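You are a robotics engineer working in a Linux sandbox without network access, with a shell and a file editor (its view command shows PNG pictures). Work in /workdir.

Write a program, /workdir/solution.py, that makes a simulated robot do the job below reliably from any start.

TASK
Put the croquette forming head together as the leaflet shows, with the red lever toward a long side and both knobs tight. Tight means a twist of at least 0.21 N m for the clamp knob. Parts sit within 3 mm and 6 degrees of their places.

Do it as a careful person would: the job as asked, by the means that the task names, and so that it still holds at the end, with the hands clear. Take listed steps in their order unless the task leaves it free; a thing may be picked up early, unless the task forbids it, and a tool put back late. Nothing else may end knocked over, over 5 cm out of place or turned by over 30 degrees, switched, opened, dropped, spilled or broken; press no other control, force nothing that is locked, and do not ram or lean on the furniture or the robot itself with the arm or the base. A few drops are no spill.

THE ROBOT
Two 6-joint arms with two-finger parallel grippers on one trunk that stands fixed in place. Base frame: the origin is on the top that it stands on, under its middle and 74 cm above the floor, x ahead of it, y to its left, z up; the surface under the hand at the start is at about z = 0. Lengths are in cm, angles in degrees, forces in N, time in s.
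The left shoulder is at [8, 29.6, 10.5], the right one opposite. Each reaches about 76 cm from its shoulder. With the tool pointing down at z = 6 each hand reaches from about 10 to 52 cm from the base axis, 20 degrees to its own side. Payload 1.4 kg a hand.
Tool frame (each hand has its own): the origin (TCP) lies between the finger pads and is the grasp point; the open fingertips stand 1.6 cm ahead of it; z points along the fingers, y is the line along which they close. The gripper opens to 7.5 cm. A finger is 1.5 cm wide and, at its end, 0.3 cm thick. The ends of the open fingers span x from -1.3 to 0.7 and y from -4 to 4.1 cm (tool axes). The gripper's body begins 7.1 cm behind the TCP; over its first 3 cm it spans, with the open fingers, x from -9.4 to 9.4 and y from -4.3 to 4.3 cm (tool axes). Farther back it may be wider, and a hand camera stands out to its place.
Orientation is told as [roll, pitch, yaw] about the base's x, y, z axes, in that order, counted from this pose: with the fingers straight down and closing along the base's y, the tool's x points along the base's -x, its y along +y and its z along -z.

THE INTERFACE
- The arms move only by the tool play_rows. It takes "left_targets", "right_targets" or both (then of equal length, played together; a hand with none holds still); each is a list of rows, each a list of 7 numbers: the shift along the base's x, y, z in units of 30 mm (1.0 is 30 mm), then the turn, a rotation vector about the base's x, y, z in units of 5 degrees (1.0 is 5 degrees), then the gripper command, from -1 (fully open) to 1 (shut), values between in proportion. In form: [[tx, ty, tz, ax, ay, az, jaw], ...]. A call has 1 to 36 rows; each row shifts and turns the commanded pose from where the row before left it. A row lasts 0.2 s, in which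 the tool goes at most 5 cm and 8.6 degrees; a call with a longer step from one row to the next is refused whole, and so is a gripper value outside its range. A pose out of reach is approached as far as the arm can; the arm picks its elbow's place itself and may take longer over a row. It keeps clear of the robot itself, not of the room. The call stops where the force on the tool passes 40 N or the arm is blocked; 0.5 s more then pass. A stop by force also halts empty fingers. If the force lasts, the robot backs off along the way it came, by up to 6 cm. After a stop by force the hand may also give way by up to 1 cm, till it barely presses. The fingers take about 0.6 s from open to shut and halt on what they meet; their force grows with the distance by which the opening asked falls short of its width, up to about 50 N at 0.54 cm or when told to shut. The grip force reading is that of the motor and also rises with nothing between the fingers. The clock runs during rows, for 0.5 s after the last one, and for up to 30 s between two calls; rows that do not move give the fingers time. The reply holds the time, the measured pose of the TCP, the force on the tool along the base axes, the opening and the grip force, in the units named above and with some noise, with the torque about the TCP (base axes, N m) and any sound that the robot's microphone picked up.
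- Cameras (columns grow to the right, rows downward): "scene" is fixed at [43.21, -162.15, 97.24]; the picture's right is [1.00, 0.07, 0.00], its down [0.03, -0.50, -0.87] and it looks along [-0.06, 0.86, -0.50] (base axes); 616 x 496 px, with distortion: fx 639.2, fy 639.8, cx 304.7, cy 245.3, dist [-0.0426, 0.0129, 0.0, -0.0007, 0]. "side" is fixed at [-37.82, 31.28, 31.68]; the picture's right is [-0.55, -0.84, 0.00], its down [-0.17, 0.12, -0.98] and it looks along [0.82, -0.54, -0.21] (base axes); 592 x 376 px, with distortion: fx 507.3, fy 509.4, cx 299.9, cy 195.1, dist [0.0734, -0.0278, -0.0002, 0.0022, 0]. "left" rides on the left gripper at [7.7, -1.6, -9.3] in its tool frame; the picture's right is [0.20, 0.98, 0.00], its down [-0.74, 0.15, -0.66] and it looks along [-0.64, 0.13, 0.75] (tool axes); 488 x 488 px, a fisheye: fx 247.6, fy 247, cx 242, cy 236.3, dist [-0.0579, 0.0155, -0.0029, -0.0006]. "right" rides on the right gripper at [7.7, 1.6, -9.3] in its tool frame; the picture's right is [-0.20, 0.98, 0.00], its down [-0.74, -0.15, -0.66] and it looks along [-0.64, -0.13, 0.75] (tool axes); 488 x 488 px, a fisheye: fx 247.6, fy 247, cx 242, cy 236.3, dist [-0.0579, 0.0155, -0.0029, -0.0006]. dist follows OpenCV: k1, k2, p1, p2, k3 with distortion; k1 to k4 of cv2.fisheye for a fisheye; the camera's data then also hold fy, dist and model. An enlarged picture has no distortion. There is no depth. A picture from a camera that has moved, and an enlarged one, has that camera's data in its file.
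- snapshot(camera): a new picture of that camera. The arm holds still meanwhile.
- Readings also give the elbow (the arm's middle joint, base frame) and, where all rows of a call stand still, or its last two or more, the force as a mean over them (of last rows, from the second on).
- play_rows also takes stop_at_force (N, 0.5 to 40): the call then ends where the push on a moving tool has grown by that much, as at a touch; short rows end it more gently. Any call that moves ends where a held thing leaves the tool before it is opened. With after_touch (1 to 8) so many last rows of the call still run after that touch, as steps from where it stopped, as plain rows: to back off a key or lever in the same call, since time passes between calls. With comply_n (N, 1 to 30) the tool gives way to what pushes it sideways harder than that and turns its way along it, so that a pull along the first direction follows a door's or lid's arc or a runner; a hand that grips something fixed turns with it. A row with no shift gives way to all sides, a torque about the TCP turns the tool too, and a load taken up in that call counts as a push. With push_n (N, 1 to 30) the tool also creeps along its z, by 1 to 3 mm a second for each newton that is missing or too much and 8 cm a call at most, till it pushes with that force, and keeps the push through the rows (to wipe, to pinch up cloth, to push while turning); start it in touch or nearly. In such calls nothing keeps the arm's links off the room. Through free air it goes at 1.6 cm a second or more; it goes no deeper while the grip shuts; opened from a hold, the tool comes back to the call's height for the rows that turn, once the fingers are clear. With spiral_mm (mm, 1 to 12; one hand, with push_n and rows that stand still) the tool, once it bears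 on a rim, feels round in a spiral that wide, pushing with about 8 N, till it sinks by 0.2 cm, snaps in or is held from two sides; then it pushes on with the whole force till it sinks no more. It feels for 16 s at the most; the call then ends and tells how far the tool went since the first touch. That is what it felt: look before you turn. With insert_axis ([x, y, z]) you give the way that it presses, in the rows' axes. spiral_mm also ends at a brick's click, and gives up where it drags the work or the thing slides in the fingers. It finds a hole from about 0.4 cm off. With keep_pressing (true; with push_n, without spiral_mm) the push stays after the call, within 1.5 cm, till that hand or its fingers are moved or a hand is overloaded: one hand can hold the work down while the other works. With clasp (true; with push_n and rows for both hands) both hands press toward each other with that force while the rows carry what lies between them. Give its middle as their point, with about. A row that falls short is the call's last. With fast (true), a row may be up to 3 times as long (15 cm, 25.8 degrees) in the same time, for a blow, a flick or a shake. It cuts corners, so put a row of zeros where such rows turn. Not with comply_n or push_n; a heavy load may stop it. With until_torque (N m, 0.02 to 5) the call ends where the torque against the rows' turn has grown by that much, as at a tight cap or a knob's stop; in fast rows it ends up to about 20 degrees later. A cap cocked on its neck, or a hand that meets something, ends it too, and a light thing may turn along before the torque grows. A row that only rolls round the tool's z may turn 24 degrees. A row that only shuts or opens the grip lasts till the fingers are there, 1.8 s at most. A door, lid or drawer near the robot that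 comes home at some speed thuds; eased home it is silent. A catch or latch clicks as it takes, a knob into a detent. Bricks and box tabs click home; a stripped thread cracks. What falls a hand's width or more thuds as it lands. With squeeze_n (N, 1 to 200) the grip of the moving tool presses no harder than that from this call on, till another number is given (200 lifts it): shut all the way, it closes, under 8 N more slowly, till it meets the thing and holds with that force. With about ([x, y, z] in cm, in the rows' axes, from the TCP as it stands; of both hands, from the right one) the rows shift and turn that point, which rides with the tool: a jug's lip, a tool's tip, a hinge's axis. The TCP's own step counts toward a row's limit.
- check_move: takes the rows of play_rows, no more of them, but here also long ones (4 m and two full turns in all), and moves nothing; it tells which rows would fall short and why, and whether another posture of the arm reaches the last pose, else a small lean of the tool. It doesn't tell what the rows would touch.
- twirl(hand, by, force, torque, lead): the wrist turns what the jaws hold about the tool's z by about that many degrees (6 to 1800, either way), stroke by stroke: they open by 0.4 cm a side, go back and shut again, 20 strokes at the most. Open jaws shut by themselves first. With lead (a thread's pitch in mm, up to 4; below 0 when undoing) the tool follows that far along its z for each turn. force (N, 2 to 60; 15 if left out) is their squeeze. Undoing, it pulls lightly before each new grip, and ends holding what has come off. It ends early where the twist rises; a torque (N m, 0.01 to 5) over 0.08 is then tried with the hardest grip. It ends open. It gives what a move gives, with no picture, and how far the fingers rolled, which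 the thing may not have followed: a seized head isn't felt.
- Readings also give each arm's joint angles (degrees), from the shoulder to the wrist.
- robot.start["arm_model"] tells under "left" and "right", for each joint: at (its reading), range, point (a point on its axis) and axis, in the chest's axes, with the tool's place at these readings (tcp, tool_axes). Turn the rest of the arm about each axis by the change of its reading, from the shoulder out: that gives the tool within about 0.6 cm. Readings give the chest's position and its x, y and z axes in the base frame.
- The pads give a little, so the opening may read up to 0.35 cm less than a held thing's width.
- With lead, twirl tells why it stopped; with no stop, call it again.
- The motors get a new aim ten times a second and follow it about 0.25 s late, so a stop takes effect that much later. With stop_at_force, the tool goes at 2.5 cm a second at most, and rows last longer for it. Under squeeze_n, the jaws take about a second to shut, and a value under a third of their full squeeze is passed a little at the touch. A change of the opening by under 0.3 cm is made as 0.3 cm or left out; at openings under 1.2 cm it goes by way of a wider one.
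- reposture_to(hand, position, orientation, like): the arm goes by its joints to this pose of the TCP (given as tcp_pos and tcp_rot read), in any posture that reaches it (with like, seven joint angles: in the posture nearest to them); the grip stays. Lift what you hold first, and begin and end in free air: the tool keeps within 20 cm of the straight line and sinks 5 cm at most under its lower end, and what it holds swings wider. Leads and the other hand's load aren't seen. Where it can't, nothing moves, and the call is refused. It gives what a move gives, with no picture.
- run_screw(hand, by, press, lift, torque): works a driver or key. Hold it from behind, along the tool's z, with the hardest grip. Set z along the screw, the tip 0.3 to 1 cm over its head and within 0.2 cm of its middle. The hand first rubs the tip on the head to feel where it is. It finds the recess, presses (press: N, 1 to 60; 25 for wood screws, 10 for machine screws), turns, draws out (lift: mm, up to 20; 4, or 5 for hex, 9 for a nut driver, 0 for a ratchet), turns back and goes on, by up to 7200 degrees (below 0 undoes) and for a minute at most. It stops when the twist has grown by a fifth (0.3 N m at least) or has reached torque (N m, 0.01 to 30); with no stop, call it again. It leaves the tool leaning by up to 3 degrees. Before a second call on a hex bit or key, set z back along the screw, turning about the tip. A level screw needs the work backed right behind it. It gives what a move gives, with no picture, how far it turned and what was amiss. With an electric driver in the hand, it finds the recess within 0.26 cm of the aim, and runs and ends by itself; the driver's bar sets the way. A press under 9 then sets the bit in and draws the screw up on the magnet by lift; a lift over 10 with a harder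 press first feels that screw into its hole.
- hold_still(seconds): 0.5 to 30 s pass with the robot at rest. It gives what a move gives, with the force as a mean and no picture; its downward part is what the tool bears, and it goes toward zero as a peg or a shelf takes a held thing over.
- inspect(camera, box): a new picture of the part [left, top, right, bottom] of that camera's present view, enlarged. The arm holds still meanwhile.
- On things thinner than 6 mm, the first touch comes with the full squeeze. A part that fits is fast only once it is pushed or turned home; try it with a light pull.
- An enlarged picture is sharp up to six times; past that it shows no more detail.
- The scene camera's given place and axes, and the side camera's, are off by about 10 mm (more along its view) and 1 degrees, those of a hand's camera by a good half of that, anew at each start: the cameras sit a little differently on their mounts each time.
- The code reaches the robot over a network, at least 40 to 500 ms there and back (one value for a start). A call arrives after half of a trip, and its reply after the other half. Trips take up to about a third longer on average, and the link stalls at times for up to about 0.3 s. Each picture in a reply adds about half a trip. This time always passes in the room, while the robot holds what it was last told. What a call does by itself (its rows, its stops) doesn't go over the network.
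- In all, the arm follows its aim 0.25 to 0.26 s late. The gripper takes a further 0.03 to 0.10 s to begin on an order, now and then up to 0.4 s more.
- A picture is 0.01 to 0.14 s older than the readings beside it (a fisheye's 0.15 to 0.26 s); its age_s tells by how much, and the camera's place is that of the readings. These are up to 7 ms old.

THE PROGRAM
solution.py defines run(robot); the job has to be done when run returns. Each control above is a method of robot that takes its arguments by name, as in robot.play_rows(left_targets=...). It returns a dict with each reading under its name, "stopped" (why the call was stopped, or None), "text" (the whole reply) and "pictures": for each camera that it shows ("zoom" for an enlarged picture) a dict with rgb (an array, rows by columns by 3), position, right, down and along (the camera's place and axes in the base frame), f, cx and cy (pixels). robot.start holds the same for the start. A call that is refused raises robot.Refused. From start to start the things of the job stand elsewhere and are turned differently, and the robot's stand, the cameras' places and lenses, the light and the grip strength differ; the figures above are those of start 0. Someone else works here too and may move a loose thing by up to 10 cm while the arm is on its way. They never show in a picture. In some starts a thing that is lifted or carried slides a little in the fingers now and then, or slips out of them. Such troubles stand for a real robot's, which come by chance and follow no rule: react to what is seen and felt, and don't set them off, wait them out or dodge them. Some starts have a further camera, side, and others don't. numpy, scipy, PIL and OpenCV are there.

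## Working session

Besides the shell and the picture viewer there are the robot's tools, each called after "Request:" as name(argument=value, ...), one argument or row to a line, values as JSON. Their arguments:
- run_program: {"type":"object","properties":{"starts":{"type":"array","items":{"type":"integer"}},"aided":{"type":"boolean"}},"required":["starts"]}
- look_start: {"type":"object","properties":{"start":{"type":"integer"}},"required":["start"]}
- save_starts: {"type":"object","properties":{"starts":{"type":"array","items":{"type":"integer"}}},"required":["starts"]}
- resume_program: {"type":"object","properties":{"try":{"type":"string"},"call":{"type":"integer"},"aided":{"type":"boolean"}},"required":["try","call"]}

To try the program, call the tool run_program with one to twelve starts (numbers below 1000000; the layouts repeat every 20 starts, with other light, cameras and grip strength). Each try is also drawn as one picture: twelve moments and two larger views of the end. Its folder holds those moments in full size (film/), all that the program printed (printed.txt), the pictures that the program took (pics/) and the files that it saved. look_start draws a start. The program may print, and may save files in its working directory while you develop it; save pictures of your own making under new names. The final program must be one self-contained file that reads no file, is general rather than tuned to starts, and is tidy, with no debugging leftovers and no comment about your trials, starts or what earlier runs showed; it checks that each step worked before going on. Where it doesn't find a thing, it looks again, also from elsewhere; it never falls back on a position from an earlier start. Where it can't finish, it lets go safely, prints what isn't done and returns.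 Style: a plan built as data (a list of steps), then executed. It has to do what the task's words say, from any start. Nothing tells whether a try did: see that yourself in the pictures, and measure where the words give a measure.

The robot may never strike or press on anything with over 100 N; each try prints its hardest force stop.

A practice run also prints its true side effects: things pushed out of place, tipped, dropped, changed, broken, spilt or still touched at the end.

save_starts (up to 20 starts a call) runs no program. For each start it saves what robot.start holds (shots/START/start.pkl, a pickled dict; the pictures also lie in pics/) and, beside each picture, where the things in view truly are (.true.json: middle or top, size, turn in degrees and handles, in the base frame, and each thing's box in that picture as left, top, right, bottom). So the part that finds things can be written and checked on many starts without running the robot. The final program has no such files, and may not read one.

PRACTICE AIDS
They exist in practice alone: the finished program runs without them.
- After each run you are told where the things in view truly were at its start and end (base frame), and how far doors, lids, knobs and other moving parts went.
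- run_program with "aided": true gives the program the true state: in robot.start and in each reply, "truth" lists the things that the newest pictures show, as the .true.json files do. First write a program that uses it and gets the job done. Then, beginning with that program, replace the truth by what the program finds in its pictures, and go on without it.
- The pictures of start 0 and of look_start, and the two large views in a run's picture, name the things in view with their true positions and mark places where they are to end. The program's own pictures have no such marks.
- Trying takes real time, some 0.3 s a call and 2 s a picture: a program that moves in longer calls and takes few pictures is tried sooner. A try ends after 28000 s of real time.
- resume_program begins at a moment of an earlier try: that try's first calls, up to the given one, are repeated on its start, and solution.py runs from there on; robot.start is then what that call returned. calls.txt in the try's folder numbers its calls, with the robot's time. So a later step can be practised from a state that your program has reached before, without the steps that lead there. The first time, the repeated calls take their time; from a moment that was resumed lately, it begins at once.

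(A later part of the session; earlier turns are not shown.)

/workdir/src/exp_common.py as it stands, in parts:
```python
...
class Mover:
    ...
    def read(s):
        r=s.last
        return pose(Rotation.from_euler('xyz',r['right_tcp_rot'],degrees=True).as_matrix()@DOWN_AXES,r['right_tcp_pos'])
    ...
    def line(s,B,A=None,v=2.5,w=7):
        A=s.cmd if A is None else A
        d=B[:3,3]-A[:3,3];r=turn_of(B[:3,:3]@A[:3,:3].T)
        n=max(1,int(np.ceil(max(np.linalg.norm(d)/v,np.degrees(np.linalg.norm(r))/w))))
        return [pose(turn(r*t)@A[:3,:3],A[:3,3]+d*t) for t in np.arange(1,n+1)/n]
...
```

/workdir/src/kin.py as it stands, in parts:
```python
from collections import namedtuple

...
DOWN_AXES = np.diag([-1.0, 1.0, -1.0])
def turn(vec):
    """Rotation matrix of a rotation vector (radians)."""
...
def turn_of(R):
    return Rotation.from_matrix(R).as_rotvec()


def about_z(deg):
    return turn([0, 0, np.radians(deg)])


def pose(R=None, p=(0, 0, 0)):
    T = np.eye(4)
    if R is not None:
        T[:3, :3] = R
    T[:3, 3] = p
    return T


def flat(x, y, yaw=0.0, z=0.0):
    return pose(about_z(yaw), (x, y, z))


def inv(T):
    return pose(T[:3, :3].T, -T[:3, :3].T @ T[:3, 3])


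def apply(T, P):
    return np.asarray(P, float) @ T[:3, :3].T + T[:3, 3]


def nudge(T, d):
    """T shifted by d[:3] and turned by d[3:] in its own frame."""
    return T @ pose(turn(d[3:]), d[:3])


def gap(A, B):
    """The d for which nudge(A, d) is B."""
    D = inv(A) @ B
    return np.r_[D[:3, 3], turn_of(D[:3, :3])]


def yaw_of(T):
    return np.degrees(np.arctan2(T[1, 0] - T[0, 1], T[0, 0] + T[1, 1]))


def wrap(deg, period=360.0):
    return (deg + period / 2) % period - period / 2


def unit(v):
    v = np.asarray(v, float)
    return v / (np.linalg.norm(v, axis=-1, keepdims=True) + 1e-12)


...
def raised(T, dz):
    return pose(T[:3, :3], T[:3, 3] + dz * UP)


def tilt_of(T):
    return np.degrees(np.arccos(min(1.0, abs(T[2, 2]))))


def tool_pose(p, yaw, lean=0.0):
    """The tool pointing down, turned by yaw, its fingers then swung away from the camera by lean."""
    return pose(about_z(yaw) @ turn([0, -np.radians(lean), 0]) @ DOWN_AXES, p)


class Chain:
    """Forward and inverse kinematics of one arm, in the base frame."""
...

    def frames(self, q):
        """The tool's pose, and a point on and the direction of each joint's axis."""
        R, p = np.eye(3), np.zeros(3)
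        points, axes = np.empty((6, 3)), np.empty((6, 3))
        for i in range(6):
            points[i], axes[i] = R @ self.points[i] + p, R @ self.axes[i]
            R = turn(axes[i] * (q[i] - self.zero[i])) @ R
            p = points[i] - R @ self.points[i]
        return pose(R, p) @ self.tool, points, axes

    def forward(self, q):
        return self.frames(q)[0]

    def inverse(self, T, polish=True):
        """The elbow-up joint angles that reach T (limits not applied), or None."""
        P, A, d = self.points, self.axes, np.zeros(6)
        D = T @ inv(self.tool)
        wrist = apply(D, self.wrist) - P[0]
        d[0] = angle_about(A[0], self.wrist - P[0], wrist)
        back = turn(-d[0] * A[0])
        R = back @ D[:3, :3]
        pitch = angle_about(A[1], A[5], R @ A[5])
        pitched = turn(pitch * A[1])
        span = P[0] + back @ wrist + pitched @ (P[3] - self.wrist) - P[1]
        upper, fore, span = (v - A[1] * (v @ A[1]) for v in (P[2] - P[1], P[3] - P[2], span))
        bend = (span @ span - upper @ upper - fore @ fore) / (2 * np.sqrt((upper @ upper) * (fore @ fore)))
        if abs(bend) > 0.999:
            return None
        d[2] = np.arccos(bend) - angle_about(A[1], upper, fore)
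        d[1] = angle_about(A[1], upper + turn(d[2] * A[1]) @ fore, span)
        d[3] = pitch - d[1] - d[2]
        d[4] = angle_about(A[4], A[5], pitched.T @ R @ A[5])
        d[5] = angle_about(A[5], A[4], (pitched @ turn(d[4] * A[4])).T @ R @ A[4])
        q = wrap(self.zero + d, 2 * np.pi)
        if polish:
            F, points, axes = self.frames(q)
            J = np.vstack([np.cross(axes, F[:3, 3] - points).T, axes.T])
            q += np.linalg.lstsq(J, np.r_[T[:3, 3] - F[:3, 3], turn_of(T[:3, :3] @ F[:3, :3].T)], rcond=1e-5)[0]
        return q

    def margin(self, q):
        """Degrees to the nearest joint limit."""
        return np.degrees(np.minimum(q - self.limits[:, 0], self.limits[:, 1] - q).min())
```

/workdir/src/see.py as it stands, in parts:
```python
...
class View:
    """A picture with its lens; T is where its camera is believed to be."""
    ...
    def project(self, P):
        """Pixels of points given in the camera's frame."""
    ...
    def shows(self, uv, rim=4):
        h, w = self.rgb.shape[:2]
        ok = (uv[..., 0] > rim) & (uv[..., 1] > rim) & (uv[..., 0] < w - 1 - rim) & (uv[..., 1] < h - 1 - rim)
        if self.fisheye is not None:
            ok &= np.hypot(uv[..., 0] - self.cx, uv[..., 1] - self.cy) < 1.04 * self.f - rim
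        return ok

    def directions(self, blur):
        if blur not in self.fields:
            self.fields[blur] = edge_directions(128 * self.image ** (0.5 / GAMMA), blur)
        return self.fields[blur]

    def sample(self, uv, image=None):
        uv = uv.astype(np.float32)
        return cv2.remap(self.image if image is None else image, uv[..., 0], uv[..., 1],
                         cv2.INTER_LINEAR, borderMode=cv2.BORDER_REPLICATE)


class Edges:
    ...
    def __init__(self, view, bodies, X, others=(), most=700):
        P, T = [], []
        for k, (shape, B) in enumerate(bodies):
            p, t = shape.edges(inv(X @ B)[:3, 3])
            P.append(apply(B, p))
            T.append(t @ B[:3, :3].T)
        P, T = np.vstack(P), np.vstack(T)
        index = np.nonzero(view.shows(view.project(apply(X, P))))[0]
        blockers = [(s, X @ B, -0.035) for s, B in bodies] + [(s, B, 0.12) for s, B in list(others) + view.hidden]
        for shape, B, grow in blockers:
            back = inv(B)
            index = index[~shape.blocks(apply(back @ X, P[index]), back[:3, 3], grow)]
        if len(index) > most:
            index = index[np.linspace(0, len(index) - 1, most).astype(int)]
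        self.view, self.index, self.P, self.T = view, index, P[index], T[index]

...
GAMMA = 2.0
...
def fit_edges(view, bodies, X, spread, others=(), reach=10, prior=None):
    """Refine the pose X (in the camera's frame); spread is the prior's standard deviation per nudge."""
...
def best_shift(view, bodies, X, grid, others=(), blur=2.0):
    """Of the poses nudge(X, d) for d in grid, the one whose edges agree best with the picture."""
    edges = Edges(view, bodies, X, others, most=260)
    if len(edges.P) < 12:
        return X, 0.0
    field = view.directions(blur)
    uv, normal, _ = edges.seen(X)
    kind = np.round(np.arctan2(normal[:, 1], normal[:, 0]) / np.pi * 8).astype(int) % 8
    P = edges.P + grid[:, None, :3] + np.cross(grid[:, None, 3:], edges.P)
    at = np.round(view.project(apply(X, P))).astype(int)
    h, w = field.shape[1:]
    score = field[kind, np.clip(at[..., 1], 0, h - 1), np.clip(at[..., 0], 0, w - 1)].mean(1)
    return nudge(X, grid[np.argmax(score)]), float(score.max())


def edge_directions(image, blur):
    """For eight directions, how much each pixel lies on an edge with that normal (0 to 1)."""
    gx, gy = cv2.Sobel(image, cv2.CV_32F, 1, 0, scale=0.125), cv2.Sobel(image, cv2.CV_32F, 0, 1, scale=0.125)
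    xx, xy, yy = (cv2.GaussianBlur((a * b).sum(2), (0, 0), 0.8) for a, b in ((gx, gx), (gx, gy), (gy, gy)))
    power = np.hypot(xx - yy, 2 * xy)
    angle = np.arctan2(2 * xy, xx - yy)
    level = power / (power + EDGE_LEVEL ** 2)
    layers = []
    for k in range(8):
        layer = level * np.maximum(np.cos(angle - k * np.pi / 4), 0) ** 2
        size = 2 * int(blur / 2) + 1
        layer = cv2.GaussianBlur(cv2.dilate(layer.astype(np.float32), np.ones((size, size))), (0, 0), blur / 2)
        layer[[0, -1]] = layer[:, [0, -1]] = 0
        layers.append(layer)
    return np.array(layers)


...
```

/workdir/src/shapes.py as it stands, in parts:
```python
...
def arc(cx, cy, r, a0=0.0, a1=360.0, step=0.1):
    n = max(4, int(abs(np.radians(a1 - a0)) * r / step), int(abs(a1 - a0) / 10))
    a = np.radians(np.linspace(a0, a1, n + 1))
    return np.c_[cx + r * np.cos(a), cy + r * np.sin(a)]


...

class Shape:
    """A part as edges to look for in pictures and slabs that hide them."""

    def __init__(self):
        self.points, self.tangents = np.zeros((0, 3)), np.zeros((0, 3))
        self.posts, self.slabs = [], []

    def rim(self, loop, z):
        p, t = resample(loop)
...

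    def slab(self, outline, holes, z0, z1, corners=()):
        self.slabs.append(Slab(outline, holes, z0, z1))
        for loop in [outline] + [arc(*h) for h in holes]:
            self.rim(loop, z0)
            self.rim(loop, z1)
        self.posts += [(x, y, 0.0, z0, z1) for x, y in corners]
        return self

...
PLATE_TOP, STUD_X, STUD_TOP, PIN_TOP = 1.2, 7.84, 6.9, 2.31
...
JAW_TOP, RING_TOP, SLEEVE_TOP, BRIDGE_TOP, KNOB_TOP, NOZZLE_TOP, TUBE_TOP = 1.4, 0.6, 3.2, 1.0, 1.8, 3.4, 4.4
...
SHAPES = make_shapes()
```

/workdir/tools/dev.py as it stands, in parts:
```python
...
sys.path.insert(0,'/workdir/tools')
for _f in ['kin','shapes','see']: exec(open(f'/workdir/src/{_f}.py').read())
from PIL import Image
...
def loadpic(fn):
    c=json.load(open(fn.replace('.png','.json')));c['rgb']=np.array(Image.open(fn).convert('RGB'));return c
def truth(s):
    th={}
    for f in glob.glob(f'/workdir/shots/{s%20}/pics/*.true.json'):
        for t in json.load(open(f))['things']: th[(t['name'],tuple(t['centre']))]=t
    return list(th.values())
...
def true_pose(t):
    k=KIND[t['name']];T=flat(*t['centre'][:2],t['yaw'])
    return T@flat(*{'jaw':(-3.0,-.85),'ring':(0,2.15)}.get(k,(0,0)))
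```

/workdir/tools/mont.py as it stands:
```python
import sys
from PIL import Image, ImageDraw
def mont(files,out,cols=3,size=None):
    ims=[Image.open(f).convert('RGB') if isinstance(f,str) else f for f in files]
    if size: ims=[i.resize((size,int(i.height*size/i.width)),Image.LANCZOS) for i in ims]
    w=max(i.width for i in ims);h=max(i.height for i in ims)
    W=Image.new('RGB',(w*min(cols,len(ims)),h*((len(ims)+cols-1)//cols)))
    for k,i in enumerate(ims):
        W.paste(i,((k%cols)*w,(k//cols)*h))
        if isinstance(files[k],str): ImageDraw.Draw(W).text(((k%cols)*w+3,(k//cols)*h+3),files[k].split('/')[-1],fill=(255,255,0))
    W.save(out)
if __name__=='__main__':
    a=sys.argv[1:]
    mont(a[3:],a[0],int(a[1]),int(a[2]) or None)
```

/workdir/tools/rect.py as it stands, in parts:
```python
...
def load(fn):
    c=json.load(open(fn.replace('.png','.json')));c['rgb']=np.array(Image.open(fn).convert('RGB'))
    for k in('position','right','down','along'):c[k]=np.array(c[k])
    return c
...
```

```bash
cd /workdir; python - <<'E'
s=open('src/kin.py').read()
s=s.replace("def inverse(self, T, polish=True):","def inverse(self, T):")
i=s.index("        q = wrap(self.zero + d");j=s.index("    def margin")
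s=s[:i]+"        return wrap(self.zero + d, 2 * np.pi)\n\n"+s[j:]
i=s.index("    def frames");j=s.index("    def inverse")
s=s[:i]+'''    def forward(self, q):
        T = self.tool
        for point, axis, angle in zip(self.points[::-1], self.axes[::-1], (q - self.zero)[::-1]):
            R = turn(axis * angle)
            T = pose(R, point - R @ point) @ T
        return T

'''+s[j:]
open('src/kin.py','w').write(s)

s=open('src/shapes.py').read()
s=s.replace('''class Shape:''','''class Solid:
    """The convex hull of some points."""

    def __init__(self, points):
        self.planes = ConvexHull(points).equations

    def blocks(self, P, eye, grow):
        at_point = P @ self.planes[:, :3].T + self.planes[:, 3] - grow
        at_eye = self.planes[:, :3] @ eye + self.planes[:, 3] - grow
        t = at_point / (at_point - at_eye + 1e-9)
        enters = np.where(at_point > 0, np.where(at_eye > 0, 2, t), 0).max(1)
        return enters < np.where(at_eye > 0, t, 1).min(1)


class Shape:''')
s=s.replace('''    def slab(self, outline''','''    def line(self, corners, step=0.1):
        for a, b in zip(corners[:-1], corners[1:]):
            n = max(1, int(np.linalg.norm(b - a) / step))
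            self.points = np.vstack([self.points, a + (b - a) * (np.arange(n)[:, None] + 0.5) / n])
            self.tangents = np.vstack([self.tangents, np.tile(unit(b - a), (n, 1))])
        return self

    def slab(self, outline''')
s+='''
# Cross sections of a finger from its tip up: front z, x and outer y; back z, x and outer y; inner y.
FINGER = np.array([[1.6, 0.5, 0.28, 1.6, -0.53, 0.17, 0.0], [1.27, 0.52, 0.335, 1.0, -1.07, 0.27, -0.02],
                   [-1.16, 0.536, 0.76, -0.63, -2.61, 0.8, 0.05], [-3.2, 0.556, 1.6, -3.17, -4.86, 1.7, 0.21],
                   [-4.6, 0.6, 2.15, -4.1, -7.0, 2.2, 0.3], [-6.0, 0.6, 2.3, -4.6, -9.3, 2.3, 0.35]])
FINGER_TIP, FULL_OPENING = 1.6, 7.5


def box_corners(xs, ys, zs):
    return np.array([(x, y, z) for x in xs for y in ys for z in zs], float)


def finger_corners(opening):
    """Per finger and section: the front inner, front outer, back outer and back inner corner (tool frame)."""
    one = np.array([[(xf, yi, zf), (xf, yf, zf), (xb, yb, zb), (xb, yi, zb)] for zf, xf, yf, zb, xb, yb, yi in FINGER])
    one[..., 1] += opening / 2
    return one, one * [1, -1, 1]


def gripper_shape(opening):
    """The gripper as what it hides from the hand's camera."""
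    shape = Shape()
    for finger in finger_corners(opening):
        shape.slabs += [Solid(finger[i:i + 2].reshape(-1, 3)) for i in range(len(FINGER) - 1)]
    shape.slabs.append(Solid(box_corners((-9.3, 1.4), (-6.3, 6.3), (-22, -6.0))))
    return shape


def finger_outline(opening):
    """The edges of the open fingers that stand out against the table."""
    shape = Shape()
    for finger in finger_corners(opening):
        shape.line(np.vstack([finger[3::-1, 1], finger[0, 0], finger[:4, 3]]), 0.04)
    return shape
'''
open('src/shapes.py','w').write(s)
E
cat > src/find.py <<'E'


# ---------------------------------------------------------------- finding things on the table

FACES = {"plate": PLATE_TOP, "ring": RING_TOP, "bridge": BRIDGE_TOP, "jaw": JAW_TOP,
         "nozzle": NOZZLE_TOP, "sleeve": SLEEVE_TOP, "knob": KNOB_TOP, "tube": TUBE_TOP}
PERIODS = {"plate": 180, "ring": 360, "bridge": 180, "jaw": 360}
LYING = np.array([0.6, 0.6, 0.2, 0.008, 0.008, 0.1])


def middle_of(kind):
    """The middle of a part's main body, in its own frame."""
    return np.array([3.5, 0.9, 0.0]) if kind == "jaw" else np.zeros(3)


def about_middle(kind, T):
    """A part as a body around its middle, and that middle's pose."""
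    shift = pose(p=middle_of(kind))
    return [(SHAPES[kind], inv(shift))], T @ shift


class Overhead:
    """A picture redrawn as the level z would look from straight above."""

    def __init__(self, view, z=1.4, centre=None, half=36.0, cell=0.15, steepest=66):
        self.view, self.z, self.cell, self.eye = view, z, cell, view.T[:3, 3]
        self.corner = (self.eye[:2] if centre is None else centre[:2]) - half
        self.n = 4 * int(half / cell / 2)
        P = self.places(np.stack(np.meshgrid(np.arange(self.n), np.arange(self.n)), -1))
        seen = apply(inv(view.T), P)
        uv = view.project(seen)
        self.image = view.sample(uv)
        clear = view.clear(seen[2::4, 2::4].reshape(-1, 3), 0.2).reshape(self.n // 4, -1)
        self.valid = cv2.resize(clear.astype(np.float32), None, fx=4, fy=4) > 0.9
        self.valid &= unit(self.eye - P)[..., 2] > np.cos(np.radians(steepest))
        self.fields = {}

    def places(self, cells):
        return np.concatenate([self.corner + self.cell * cells, np.full(cells.shape[:-1] + (1,), self.z)], -1)

    def field(self, blur, stride):
        if (blur, stride) not in self.fields:
            field = edge_directions(128 * self.image ** (0.5 / GAMMA), blur) * self.valid
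            self.fields[blur, stride] = np.ascontiguousarray(field[:, ::stride, ::stride], np.float32)
        return self.fields[blur, stride]

    def matches(self, kind, most, least=0.3, slack=0.0):
        """The likeliest poses of an upright part, by the edges of its top face, as (score, pose)."""
        shape, top = SHAPES[kind], FACES[kind]
        on_face = np.nonzero(np.abs(shape.points[:, 2] - top) < 0.03)[0]
        on_face = on_face[np.linspace(0, len(on_face) - 1, 90 if kind in PERIODS else 48).astype(int)]
        points, tangents = shape.points[on_face] - middle_of(kind), shape.tangents[on_face]
        scale = (self.eye[2] - self.z) / (self.eye[2] - top)
        stride = 2 if kind in PERIODS else 1
        field = self.field(2 * stride + round(slack / self.cell), stride)
        yaws = np.arange(0, PERIODS[kind], 7.5 if kind == "jaw" else 4) if kind in PERIODS else [0.0]
        pad, n = int(12 * scale / self.cell / stride), field.shape[1]
        field = np.pad(field, ((0, 0), (pad, pad), (pad, pad)))
        best, best_yaw = np.zeros((n, n), np.float32), np.zeros((n, n))
        for yaw in yaws:
            R = about_z(yaw)
            at = np.round(points @ R.T * scale / self.cell / stride).astype(int) + pad
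            normal = tangents @ (about_z(90) @ R).T
            total = np.zeros((n, n), np.float32)
            for k, (x, y, _) in zip(direction_index(normal), at):
                total += field[k, y:y + n, x:x + n]
            best_yaw[total > best] = yaw
            best = np.maximum(best, total)
        best /= len(points)
        found = []
        while len(found) < most and best.max() > least:
            y, x = np.unravel_index(best.argmax(), best.shape)
            p = self.eye + (self.places(stride * np.array([x, y])) - self.eye) / scale
            found.append((float(best[y, x]), flat(p[0], p[1], best_yaw[y, x]) @ pose(p=-middle_of(kind))))
            cv2.circle(best, (int(x), int(y)), int(1.2 / self.cell / stride), 0, -1)
        return found


def fit_part(view, kind, T, spread=LYING, others=(), reach=6):
    """Refine a part's pose T (base frame) in one picture."""
    bodies, middle = about_middle(kind, T)
    eye = inv(view.T)
    fit = fit_edges(view, bodies, eye @ middle, spread, [(s, eye @ B) for s, B in others], reach)
    return fit._replace(X=view.T @ fit.X @ bodies[0][1])
E
python - <<'E'
s=open('/workdir/src/see.py').read()
s=s.replace('''    def directions(self, blur):''','''    def clear(self, P, grow=0.12):
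        """Which points (camera frame) are in the picture and not behind what the hand brings along."""
        ok = self.shows(self.project(P)) & (P[:, 2] > 0)
        for shape, B in self.hidden:
            back = inv(B)
            ok[ok] = ~shape.blocks(apply(back, P[ok]), back[:3, 3], grow)
        return ok

    def directions(self, blur):''')
s=s.replace('''        index = np.nonzero(view.shows(view.project(apply(X, P))))[0]
        blockers = [(s, X @ B, -0.035) for s, B in bodies] + [(s, B, 0.12) for s, B in list(others) + view.hidden]
''','''        index = np.nonzero(view.clear(apply(X, P)))[0]
        blockers = [(s, X @ B, -0.035) for s, B in bodies] + [(s, B, 0.12) for s, B in others]
''')
s=s.replace('''    kind = np.round(np.arctan2(normal[:, 1], normal[:, 0]) / np.pi * 8).astype(int) % 8
''','''    kind = direction_index(normal)
''')
s=s.replace('''def edge_directions(''','''def direction_index(normal):
    return np.round(np.arctan2(normal[:, 1], normal[:, 0]) / np.pi * 8).astype(int) % 8


def edge_directions(''')
open('/workdir/src/see.py','w').write(s)
E
sed -i "s/\['kin','shapes','see'\]/['kin','shapes','see','find']/" tools/dev.py
cat > tools/t10.py <<'E'
exec(open('/workdir/tools/dev.py').read())
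import time
def rd(r): return pose(Rotation.from_euler('xyz',r['right_tcp_rot'],degrees=True).as_matrix()@DOWN_AXES,r['right_tcp_pos'])
# uncalibrated plate search on the start pictures and run 010
for s,f in [(s,f'/workdir/shots/{s}/pics/000_right.png') for s in range(20)]+[(s,glob.glob(f'/workdir/runs/010_start{s}/pics/01*_right.png')[0]) for s in(1,3,18)]:
    if not os.path.exists(f):f=glob.glob(f'/workdir/shots/{s}/pics/*right.png')[0]
    st=pickle.load(open(f'/workdir/shots/{s}/start.pkl','rb'));TC=inv(rd(st))@View(st['pictures']['right']).read
    v=View(loadpic(f));v.hidden=[(gripper_shape(7.5 if 'shots' in f else .4),inv(TC))];t=time.time()
    o=Overhead(v);t1=time.time();m=o.matches('plate',4,.15,slack=.8);t2=time.time()
    P=[true_pose(t) for t in truth(s) if t['name']=='forming head plate'][0];out=[]
    for sc,T in m:
        f=fit_part(v,'plate',T,[1.5,1.5,1.5,.08,.08,.1],reach=14);f=fit_part(v,'plate',f.X,[1.5,1.5,1.5,.08,.08,.1],reach=6)
        out.append(f'{sc:.2f} {f.share:.2f}/{f.count} d{np.linalg.norm(f.X[:2,3]-P[:2,3]):.1f} y{wrap(yaw_of(f.X)-yaw_of(P),180):.0f} t{tilt_of(f.X):.1f}')
    print(s,f'{t1-t:.1f} {t2-t1:.1f} {time.time()-t2:.1f}',' | '.join(out))
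E
python tools/t10.py
```

```text
0 0.1 0.1 0.2 0.62 0.75/700 d0.8 y-1 t2.1 | 0.53 0.75/700 d0.8 y-1 t2.1 | 0.50 0.74/700 d0.8 y-1 t2.1 | 0.49 0.75/700 d0.8 y-1 t2.1
1 0.0 0.1 0.2 0.63 0.66/700 d0.7 y2 t2.2 | 0.53 0.66/700 d0.7 y2 t2.2 | 0.53 0.66/700 d0.7 y2 t2.2 | 0.51 0.66/700 d0.7 y2 t2.2
2 0.0 0.1 0.2 0.61 0.65/700 d0.5 y-1 t2.6 | 0.52 0.65/700 d0.5 y-1 t2.6 | 0.49 0.65/700 d0.5 y-1 t2.6 | 0.49 0.66/700 d0.5 y-1 t2.5
3 0.0 0.1 0.2 0.60 0.65/700 d1.2 y3 t2.6 | 0.55 0.65/700 d1.2 y3 t2.6 | 0.46 0.65/700 d1.2 y3 t2.5 | 0.46 0.65/700 d1.2 y3 t2.5
4 0.0 0.1 0.2 0.65 0.71/700 d1.3 y2 t3.8 | 0.51 0.71/700 d1.3 y2 t3.8 | 0.51 0.71/700 d1.3 y2 t3.8 | 0.49 0.71/700 d1.3 y2 t3.8
5 0.0 0.1 0.2 0.56 0.65/700 d1.0 y-1 t0.2 | 0.47 0.65/700 d1.0 y-1 t0.2 | 0.46 0.65/700 d1.0 y-1 t0.2 | 0.45 0.26/700 d6.1 y89 t10.5
6 0.0 0.1 0.2 0.67 0.74/700 d1.5 y-3 t2.9 | 0.54 0.74/700 d1.5 y-3 t2.9 | 0.52 0.74/700 d1.5 y-3 t2.8 | 0.51 0.74/700 d1.5 y-3 t2.9
7 0.0 0.1 0.2 0.53 0.74/700 d1.7 y-4 t4.0 | 0.46 0.74/700 d1.7 y-4 t4.0 | 0.46 0.74/700 d1.7 y-4 t4.0 | 0.45 0.73/700 d1.7 y-4 t4.1
8 0.0 0.1 0.2 0.40 0.25/700 d52.7 y-0 t8.3 | 0.39 0.20/700 d51.3 y-12 t3.6 | 0.39 0.19/700 d53.0 y-5 t4.2 | 0.39 0.30/700 d52.9 y-7 t6.7
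9 0.0 0.1 0.2 0.51 0.66/700 d0.9 y1 t2.3 | 0.42 0.21/700 d3.3 y-90 t8.6 | 0.41 0.66/700 d0.9 y1 t2.3 | 0.40 0.66/700 d1.0 y1 t2.4
10 0.0 0.1 0.2 0.60 0.72/700 d0.4 y0 t2.9 | 0.50 0.24/700 d4.3 y82 t4.1 | 0.48 0.71/700 d0.3 y0 t2.7 | 0.47 0.25/700 d4.7 y81 t4.0
11 0.0 0.1 0.2 0.55 0.70/700 d0.8 y-1 t1.8 | 0.51 0.28/700 d5.5 y-90 t2.9 | 0.50 0.28/700 d4.7 y89 t2.2 | 0.49 0.26/700 d3.8 y89 t6.0
12 0.0 0.1 0.2 0.59 0.57/700 d1.0 y-1 t2.1 | 0.50 0.23/700 d3.9 y88 t5.6 | 0.49 0.57/700 d1.0 y-1 t2.1 | 0.48 0.29/700 d4.6 y89 t8.2
13 0.0 0.1 0.2 0.67 0.73/700 d1.2 y4 t1.7 | 0.54 0.73/700 d1.2 y4 t1.7 | 0.53 0.73/700 d1.2 y4 t1.7 | 0.51 0.73/700 d1.2 y4 t1.7
14 0.0 0.1 0.2 0.58 0.69/700 d1.2 y-0 t4.1 | 0.47 0.69/700 d1.2 y-0 t4.1 | 0.47 0.24/700 d5.4 y84 t11.9 | 0.47 0.69/700 d1.2 y-0 t4.2
15 0.0 0.1 0.2 0.70 0.72/700 d0.3 y2 t1.2 | 0.59 0.72/700 d0.3 y2 t1.2 | 0.57 0.72/700 d0.3 y2 t1.2 | 0.53 0.71/700 d0.3 y2 t1.1
16 0.0 0.1 0.2 0.58 0.69/700 d1.1 y-2 t4.5 | 0.53 0.69/700 d1.1 y-1 t4.5 | 0.48 0.69/700 d1.1 y-2 t4.6 | 0.47 0.69/700 d1.1 y-2 t4.5
17 0.0 0.1 0.2 0.54 0.71/700 d0.7 y4 t4.3 | 0.46 0.71/700 d0.7 y4 t4.3 | 0.46 0.71/700 d0.7 y4 t4.4 | 0.46 0.71/700 d0.7 y4 t4.3
18 0.0 0.1 0.2 0.70 0.76/700 d1.9 y4 t3.7 | 0.59 0.76/700 d1.9 y4 t3.7 | 0.57 0.76/700 d1.9 y4 t3.7 | 0.54 0.76/700 d1.9 y4 t3.7
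19 0.0 0.1 0.2 0.59 0.71/700 d1.1 y-5 t2.6 | 0.52 0.71/700 d1.1 y-5 t2.6 | 0.48 0.71/700 d1.1 y-5 t2.6 | 0.46 0.72/700 d1.1 y-5 t2.6
1 0.0 0.1 0.2 0.32 0.17/700 d16.3 y76 t5.9 | 0.32 0.21/700 d18.6 y-88 t3.2 | 0.31 0.16/700 d16.9 y78 t3.6 | 0.30 0.17/700 d16.8 y78 t4.0
3 0.0 0.1 0.2 0.30 0.15/700 d38.1 y73 t9.3 | 0.29 0.13/700 d37.5 y71 t6.4 | 0.29 0.19/700 d38.0 y72 t6.1 | 0.28 0.16/700 d37.6 y67 t8.6
18 0.0 0.1 0.2 0.40 0.66/700 d2.3 y3 t5.7 | 0.39 0.20/700 d8.3 y88 t13.4 | 0.37 0.24/700 d8.4 y85 t8.0 | 0.37 0.19/700 d9.8 y68 t7.1
```

```bash
cd /workdir; cat >> src/shapes.py <<'E'


def patch(a, b, c, step=0.55):
    """Points that fill the parallelogram with the corner a and its neighbours b and c."""
    a, b, c = (np.asarray(v, float) for v in (a, b, c))
    s, t = (np.linspace(0, 1, 2 + int(np.linalg.norm(v - a) / step)) for v in (b, c))
    return (a + s[:, None, None] * (b - a) + t[:, None] * (c - a)).reshape(-1, 3)


@lru_cache(maxsize=None)
def hand_points(opening):
    """Points on those sides of the fingers, gripper, camera and wrist that could touch things (tool frame)."""
    points = []
    for finger in finger_corners(opening):
        for low, high in zip(finger[:-1], finger[1:]):
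            for corners in np.linspace(low, high, 2 + int(np.abs(high - low).max() / 0.45)):
                for a, b in ((0, 1), (1, 2), (2, 3), (3, 0)):
                    points.append(np.linspace(corners[a], corners[b], 2 + int(np.abs(corners[a] - corners[b]).max() / 0.9)))
    half = max(4.4, opening / 2 + 2.6)
    points.append(patch((-9.4, -half, -6.2), (1.4, -half, -6.2), (-9.4, half, -6.2), 0.8))
    points.append(patch((1.4, -half, -6.2), (1.4, -half, -9.0), (1.4, half, -6.2), 0.8))
    points.append(patch((6.8, -0.2, -8.6), (10.8, -0.2, -8.6), (6.8, 3.6, -8.6), 0.8))
    points.append(patch((10.8, -0.2, -8.6), (10.8, -0.2, -12.5), (10.8, 3.6, -8.6), 0.8))
    for z in (-13.0, -20.0):
        wrist = arc(-4.4, 0, 7.0, step=1.0)
        points.append(np.c_[wrist, np.full(len(wrist), z)])
    return np.vstack(points)
E
sed -i 's/^from collections import namedtuple/from collections import namedtuple\nfrom functools import lru_cache/' src/kin.py
cat > src/arm.py <<'E'


# ---------------------------------------------------------------- the arm

class Trouble(Exception):
    """A step did not go as it should."""


class Relief:
    """The height of whatever stands on the table, cell by cell."""

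    CELL, CORNER, SIZE = 0.25, np.array([-30.0, -90.0]), (580, 520)

    def __init__(self, bodies, floor=0.0):
        self.heights, self.grown = np.full(self.SIZE, floor, np.float32), {}
        slabs = [(T[2, 3] + s.z1, apply(T, np.c_[s.outline, np.zeros(len(s.outline))])) for shape, T in bodies for s in shape.slabs]
        for top, outline in sorted(slabs, key=lambda s: s[0]):
            cells = np.round((outline[:, :2] - self.CORNER) / self.CELL * 16).astype(np.int32)
            cv2.fillPoly(self.heights, [cells], max(float(top), floor), shift=4)

    def clearance(self, P, margin):
        """How far the points are above everything within the margin around them."""
        if margin not in self.grown:
            size = 2 * round(margin / self.CELL) + 1
            self.grown[margin] = cv2.dilate(self.heights, cv2.getStructuringElement(cv2.MORPH_ELLIPSE, (size, size)))
        ij = np.clip(((P[:, :2] - self.CORNER) / self.CELL + 0.5).astype(int), 0, np.array(self.SIZE[::-1]) - 1)
        return float((P[:, 2] - self.grown[margin][ij[:, 1], ij[:, 0]]).min())


def read_pose(reply, side):
    turned = Rotation.from_euler("xyz", reply[side + "_tcp_rot"], degrees=True).as_matrix()
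    return pose(turned @ DOWN_AXES, reply[side + "_tcp_pos"])


def rows_along(poses, jaw):
    return [[*map(float, np.r_[(B[:3, 3] - A[:3, 3]) / 3, np.degrees(turn_of(B[:3, :3] @ A[:3, :3].T)) / 5, jaw])]
            for A, B in zip(poses[:-1], poses[1:])]


def between(A, B, t):
    return pose(turn(t * turn_of(B[:3, :3] @ A[:3, :3].T)) @ A[:3, :3], A[:3, 3] + t * (B[:3, 3] - A[:3, 3]))


def paced(poses, speed):
    """The path through the poses as one pose per row, eased at both ends; speed is in cm per row."""
    steps = [max(np.linalg.norm(B[:3, 3] - A[:3, 3]) / speed, np.linalg.norm(gap(A, B)[3:]) / np.radians(7.0))
             for A, B in zip(poses[:-1], poses[1:])]
    ends = np.r_[0, np.cumsum(steps)]
    if ends[-1] < 1e-6:
        return poses[-1:]
    n = int(np.ceil(ends[-1] + 1.2))
    shares = np.minimum(1.0, 0.4 * np.minimum(np.arange(n) + 1, n - np.arange(n)))
    places = np.interp(np.cumsum(shares) / shares.sum() * ends[-1], ends, np.arange(len(ends)))
    legs = np.minimum(places.astype(int), len(poses) - 2)
    return [between(poses[i], poses[i + 1], at - i) for i, at in zip(legs, places)]


class Arm:
    """The right arm with its camera. Poses are true ones: the readings, corrected by the joints' offsets."""

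    SHAKE = np.radians([1.0, 1.0, -1.0, 1.0, 1.0, 1.0])

    def __init__(self, robot):
        self.robot, self.reply = robot, robot.start
        self.chain = Chain(robot.start, "right")
        self.aim = self.read()
        self.given_mount = inv(self.aim) @ View(robot.start["pictures"]["right"]).read
        self.mount, self.offsets = self.given_mount, np.zeros(6)
        self.asked = FULL_OPENING

    def read(self):
        return read_pose(self.reply, "right")

    def true(self, read):
        return self.chain.forward(self.chain.inverse(read) + self.offsets)

    def tool(self):
        return self.true(self.read())

    def goal(self):
        return self.true(self.aim)

    def opening(self):
        return self.reply["right_grip_width"]

    def joints(self, T):
        q = self.chain.inverse(T)
        return None if q is None else q - self.offsets

    def margin(self, T):
        q = self.joints(T)
        return -90.0 if q is None else self.chain.margin(q)

    def polar(self, p):
        """Azimuth and distance of a point from the arm's base."""
        x, y = p[:2] - self.chain.base[:2]
        return np.degrees(np.arctan2(y, x)), np.hypot(x, y)

    def station(self, azimuth, radius, z, lean=0.0, spin=0.0):
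        T = tool_pose(self.chain.base + np.r_[polar(radius, azimuth), z], azimuth, lean)
        return T @ pose(about_z(-spin))

    def within_reach(self, T):
        """T, leaned outward as far as it takes to reach it."""
        across = about_z(self.polar(T[:3, 3])[0])[:, 1]
        for lean in range(0, 40):
            leaned = pose(turn(-np.radians(lean) * across) @ T[:3, :3], T[:3, 3])
            if self.margin(leaned) > 1.5:
                return leaned
        raise Trouble("a pose is out of reach")

    def play_joints(self, path, **options):
        if any(q is None for q in path):
            raise Trouble("a pose is out of reach")
        poses = [self.aim] + [self.chain.forward(q) for q in path]
        rows = rows_along(poses, np.clip(1 - 2 * self.asked / FULL_OPENING, -1, 1))
        for i in range(0, len(rows), 36):
            try:
                self.reply = self.robot.play_rows(right_targets=rows[i:i + 36], **options)
            except self.robot.Refused as refusal:
                raise Trouble(f"a move was refused ({refusal})") from None
            self.aim = poses[min(i + 36, len(rows))]
            if self.reply["stopped"]:
                self.aim = self.read()
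                raise Trouble(f"the arm stopped ({self.reply['stopped']})")

    def play(self, poses, **options):
        self.play_joints([self.joints(T) for T in poses], **options)

    def move(self, T, speed=1.0):
        self.play(paced([self.goal(), T], speed))

    def grip(self, opening, **options):
        self.asked = opening
        self.play([self.goal()], **options)

    def settle(self, T, drop=0.0):
        """Come to rest at T, from drop above it; a fading shake takes the friction out of the joints."""
        above = raised(T, drop)
        path = [self.joints(P) for P in paced([self.goal(), above], 1.0)]
        if path[-1] is not None:
            path += [path[-1] + self.SHAKE * size * (-1) ** k for k, size in enumerate(np.linspace(0.9, 0, 12))]
        path += [self.joints(P) for P in paced([above, T, T], 0.3) + [T]]
        self.play_joints(path)
        self.aim = between(self.aim, self.read(), 0.8)

    def route(self, stops, relief, points):
        """Poses along the joints' way through the stops, each high enough to clear everything."""
        poses = []
        for a, b in zip(stops[:-1], stops[1:]):
            n = 2 + int(np.degrees(np.abs((b - a) * [2, 1, 1, 1, 1, 0.7]).max()) / 3)
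            poses += [self.chain.forward(q + self.offsets) for q in np.linspace(a, b, n)]
        lifts = np.zeros(len(poses))
        for _ in range(3):
            lack = np.array([0.8 - relief.clearance(apply(T, points), 1.25) for T in poses]).clip(0)
            lack = (lack - 0.4 * np.abs(np.arange(len(lack)) - np.arange(len(lack))[:, None]).__sub__(1).clip(0)).max(1)
            lifts += lack
            if lifts.max() > 12:
                return None
            if lack.max() < 0.1:
                break
            try:
                poses = [self.within_reach(raised(T, lift)) for T, lift in zip(poses, lack)]
            except Trouble:
                return None
        return poses

    def travel(self, T, relief, load=np.zeros((0, 3)), speed=3.0):
        """Go up, across and down to T; load holds points on what is carried (tool frame)."""
        points = np.vstack([hand_points(round(max(self.asked, self.opening()), 1)), load])
        a, b = self.joints(self.goal()), self.joints(T)
        if b is None:
            raise Trouble("a pose is out of reach")
        hub = self.joints(self.station(20, 28, 12))[:5]
        for stops in ([a, b], [a, np.r_[hub, a[5]], np.r_[hub, b[5]], b]):
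            way = self.route(stops, relief, points)
            if way:
                self.play(paced([self.goal(), way[0]], 1.5) + paced(way, speed) + paced([way[-1], T], 1.5) + [T])
                return
        raise Trouble("no clear way")

    def look(self, box=None):
        """A picture from the hand's camera: the whole, or the part box enlarged."""
        if box is None:
            view = View(self.robot.snapshot(camera="right")["pictures"]["right"])
        else:
            view = View(self.robot.inspect(camera="right", box=[int(v) for v in box])["pictures"]["zoom"])
        view.joints, view.opening = self.chain.inverse(view.read @ inv(self.given_mount)), self.opening()
        return self.place_camera(view)

    def place_camera(self, view):
        view.tool = self.chain.forward(view.joints + self.offsets)
        view.T = view.tool @ self.mount
        view.hidden = [(gripper_shape(view.opening), inv(self.mount))]
        return view

    def calibrate(self, sightings, fingers, plate):
        """Fit the joints' offsets and the camera's mount to sightings of the plate and of the fingers."""
        def weights(fit, floor):
            return np.linalg.cholesky(np.linalg.inv(np.linalg.inv(fit.info + 1e-3 * np.eye(6)) + np.diag(np.square(floor)))).T

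        plate_weights = [weights(fit, [0.12, 0.12, 0.12, 0.004, 0.004, 0.004]) for _, fit in sightings]
        finger_weights = [weights(fit, [0.01, 0.01, 0.01, 0.002, 0.002, 0.002]) for fit in fingers]

        def misses(x):
            mount, placed = nudge(self.given_mount, x[6:12]), plate @ flat(*x[12:])
            parts = [x[:6] / np.radians([1, 3, 3, 3, 3, 3]), x[6:9] / 0.5, x[9:12] / 0.01]
            parts += [W @ gap(fit.X, inv(mount)) for fit, W in zip(fingers, finger_weights)]
            parts += [W @ gap(fit.X, inv(self.chain.forward(q + x[:6]) @ mount) @ placed)
                      for (q, fit), W in zip(sightings, plate_weights)]
            return np.concatenate(parts)

        x = least_squares(misses, np.zeros(15), loss="soft_l1", f_scale=2.0, x_scale="jac").x
        self.offsets, self.mount = x[:6], nudge(self.given_mount, x[6:12])
        return plate @ flat(*x[12:])


def park_left_arm(robot):
    """Swing the left arm out to its own side, where it is in nobody's way."""
    chain = Chain(robot.start, "left")
    start = read_pose(robot.start, "left")
    parked = tool_pose(chain.base + np.r_[polar(25, 85), 14], 85)
    way = [chain.forward(q) for q in np.linspace(chain.inverse(start), chain.inverse(parked), 12)]
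    robot.play_rows(left_targets=rows_along([start] + paced(way, 3.5), -1.0))
E
cat > src/exp7.py <<'E'

import pickle
np.set_printoptions(precision=2,suppress=True,linewidth=200)
LOOSE=[1.5,1.5,1.5,.08,.08,.1]
def run(robot):
    park_left_arm(robot);arm=Arm(robot);rel=Relief([],7.5);views=[]
    def visit(*a,box=None):
        arm.travel(arm.within_reach(arm.station(*a)),rel);v=arm.look(box);v.tag=a;views.append(v);return v
    arm.asked=6;visit(15,24,13,-20,box=(124,170,364,410))
    arm.asked=4;visit(-20,24,13,-15,box=(124,170,364,410))
    arm.asked=.6;arm.grip(.6)
    for a in[(-20,24,13,-15),(15,24,13,-15),(48,24,13,-15),(74,24,13,-15),(68,36,12,0),(42,36,12,0),(15,36,12,0),(-15,36,12,0)]:visit(*a)
    best=None
    for v in views[2:]:
        for sc,T in Overhead(v).matches('plate',2,.3,slack=.8):
            f=fit_part(v,'plate',fit_part(v,'plate',T,LOOSE,reach=14).X,LOOSE)
            if f.count>=400 and(best is None or f.share>best.share):best=f
    az,r=arm.polar(best.X[:3,3]);print(best.share,az,r)
    for a in[(az,r-10,11.5,0,0),(az+10,r-6,11.5,0,-60),(az-12,r-6,11.5,0,60),(az,r+2,11.5,20,0),(az+14,r+1,11.5,10,-100),(az-14,r+1,11.5,10,100),(az,r+3,15,30,0),(az,r-14,12,-25,0),(az,r,11.5,0,-20)]:
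        visit(*a,box=(104,30,384,310))
    for a in[(-18,54,14,20),(2,54,14,20),(18,50,14,20)]:visit(*a)
    for v in views:v.image=v.fields=v.hidden=None
    pickle.dump(([v.__dict__ for v in views],best.X,robot.start['arm_model'],robot.start['chest position'],arm.given_mount),open('views.pkl','wb'))
E
cat src/kin.py src/shapes.py src/see.py src/find.py src/arm.py src/exp7.py > solution.py
```

```text
(no output)
```

Request:
run_program(
  starts=[2,8],
  aided=true,
)

```text
start 2: the program ran to its end; ended at 94 s after 46 calls; force stops 0; side effects: none; picture: runs/011_start2/film.png
truly, at the start (base frame, cm): forming head plate middle [38.0, -13.6, 3.6], turned -56.0 degrees; iris jaw middle [19.2, -8.4, 1.5], turned 74.0 degrees; iris jaw middle [24.2, 13.9, 1.5], turned 123.0 degrees; iris jaw middle [20.2, 6.0, 1.5], turned -125.0 degrees; iris jaw middle [12.4, -17.8, 1.5], turned -93.0 degrees; iris jaw middle [34.7, 8.2, 1.5], turned -38.0 degrees; iris jaw middle [27.7, -0.3, 1.5], turned 39.0 degrees; drive ring middle [59.6, -24.7, 1.7], turned 125.0 degrees; bridge plate middle [22.7, -25.8, 0.5], turned 49.0 degrees; dough nozzle middle [66.9, -10.6, 1.7], turned 17.0 degrees; filling tube middle [31.8, -27.3, 2.2], turned -80.0 degrees; spacer sleeve middle [40.1, -39.0, 1.6], turned -29.0 degrees; spacer sleeve middle [47.5, -40.7, 1.6], turned -107.0 degrees; clamp knob middle [42.1, 2.6, 0.9], turned -163.0 degrees; clamp knob middle [49.3, -1.3, 0.9], turned 59.0 degrees; forming head leaflet middle [53.9, 15.5, 13.3], turned -46.0 degrees
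truly, at the end (base frame, cm): forming head plate middle [38.0, -13.6, 3.6], turned -56.0 degrees; iris jaw middle [19.2, -8.4, 1.5], turned 74.0 degrees; iris jaw middle [24.2, 13.9, 1.5], turned 123.0 degrees; iris jaw middle [20.2, 6.0, 1.5], turned -125.0 degrees; iris jaw middle [12.4, -17.8, 1.5], turned -93.0 degrees; iris jaw middle [34.7, 8.2, 1.5], turned -38.0 degrees; iris jaw middle [27.7, -0.3, 1.5], turned 39.0 degrees; drive ring middle [59.6, -24.7, 1.7], turned 125.0 degrees; bridge plate middle [22.7, -25.8, 0.5], turned 49.0 degrees; dough nozzle middle [66.9, -10.6, 1.7], turned 17.0 degrees; filling tube middle [31.8, -27.3, 2.2], turned -80.0 degrees; spacer sleeve middle [40.1, -39.0, 1.6], turned -29.0 degrees; spacer sleeve middle [47.5, -40.7, 1.6], turned -107.0 degrees; clamp knob middle [42.1, 2.6, 0.9], turned -163.0 degrees; clamp knob middle [49.3, -1.3, 0.9], turned 59.0 degrees; forming head leaflet middle [54.2, 16.7, 13.3], turned -49.0 degrees
0.7578403275517592 28.78541325330673 36.49250089786157

start 8: the program ran to its end; ended at 84 s after 46 calls; force stops 0; side effects: none; picture: runs/011_start8/film.png
truly, at the start (base frame, cm): forming head plate middle [50.6, -18.7, 3.6], turned -42.0 degrees; iris jaw middle [17.2, -24.8, 1.5], turned 140.0 degrees; iris jaw middle [34.8, -9.6, 1.5], turned 39.0 degrees; iris jaw middle [25.0, -15.6, 1.5], turned -21.0 degrees; iris jaw middle [29.5, 13.4, 1.5], turned 167.0 degrees; iris jaw middle [44.5, -0.1, 1.5], turned 165.0 degrees; iris jaw middle [35.8, 4.0, 1.5], turned 114.0 degrees; drive ring middle [62.6, -31.8, 1.7], turned 141.0 degrees; bridge plate middle [39.9, -29.1, 0.5], turned -40.0 degrees; dough nozzle middle [51.1, -41.0, 1.7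], turned 78.0 degrees; filling tube middle [20.7, -6.3, 2.2], turned 62.0 degrees; spacer sleeve middle [38.3, -47.2, 1.6], turned -98.0 degrees; spacer sleeve middle [51.2, -48.6, 1.6], turned -25.0 degrees; clamp knob middle [38.4, -39.1, 0.9], turned -1.0 degrees; clamp knob middle [74.1, -19.7, 0.9], turned 152.0 degrees; forming head leaflet middle [58.6, 10.2, 13.3], turned -44.0 degrees
truly, at the end (base frame, cm): forming head plate middle [50.6, -18.7, 3.6], turned -42.0 degrees; iris jaw middle [17.2, -24.8, 1.5], turned 140.0 degrees; iris jaw middle [34.8, -9.6, 1.5], turned 39.0 degrees; iris jaw middle [25.0, -15.6, 1.5], turned -21.0 degrees; iris jaw middle [29.5, 13.4, 1.5], turned 167.0 degrees; iris jaw middle [44.5, -0.1, 1.5], turned 165.0 degrees; iris jaw middle [35.8, 4.0, 1.5], turned 114.0 degrees; drive ring middle [62.6, -31.8, 1.7], turned 141.0 degrees; bridge plate middle [39.9, -29.1, 0.5], turned -40.0 degrees; dough nozzle middle [51.1, -41.0, 1.7], turned 78.0 degrees; filling tube middle [20.7, -6.3, 2.2], turned 62.0 degrees; spacer sleeve middle [38.3, -47.2, 1.6], turned -98.0 degrees; spacer sleeve middle [51.2, -48.6, 1.6], turned -25.0 degrees; clamp knob middle [38.4, -39.1, 0.9], turned -1.0 degrees; clamp knob middle [74.1, -19.7, 0.9], turned 152.0 degrees; forming head leaflet middle [58.6, 10.2, 13.3], turned -44.0 degrees
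0.691643787662144 13.776481584116048 44.86686948360384
```

```bash
cd /workdir; ls -la --time-style=full-iso runs/011_start*/ | grep -E 'views|film.png|calls'; python tools/mont.py /tmp/a.png 6 330 $(ls runs/011_start2/pics/*.png | grep -v 000_)
```

```text
-rw-r--r--  1 agent agent      875 1970-01-01 00:00:00.000000000 +0000 calls.txt
-rw-r--r--  1 agent agent  1132190 1970-01-01 00:00:00.000000000 +0000 film.png
-rw-r--r--  1 agent agent 15736299 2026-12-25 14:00:01.721758196 +0000 views.pkl
-rw-r--r--  1 agent agent      875 1970-01-01 00:00:00.000000000 +0000 calls.txt
-rw-r--r--  1 agent agent  1245719 1970-01-01 00:00:00.000000000 +0000 film.png
-rw-r--r--  1 agent agent 15736299 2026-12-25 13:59:56.649757983 +0000 views.pkl
```

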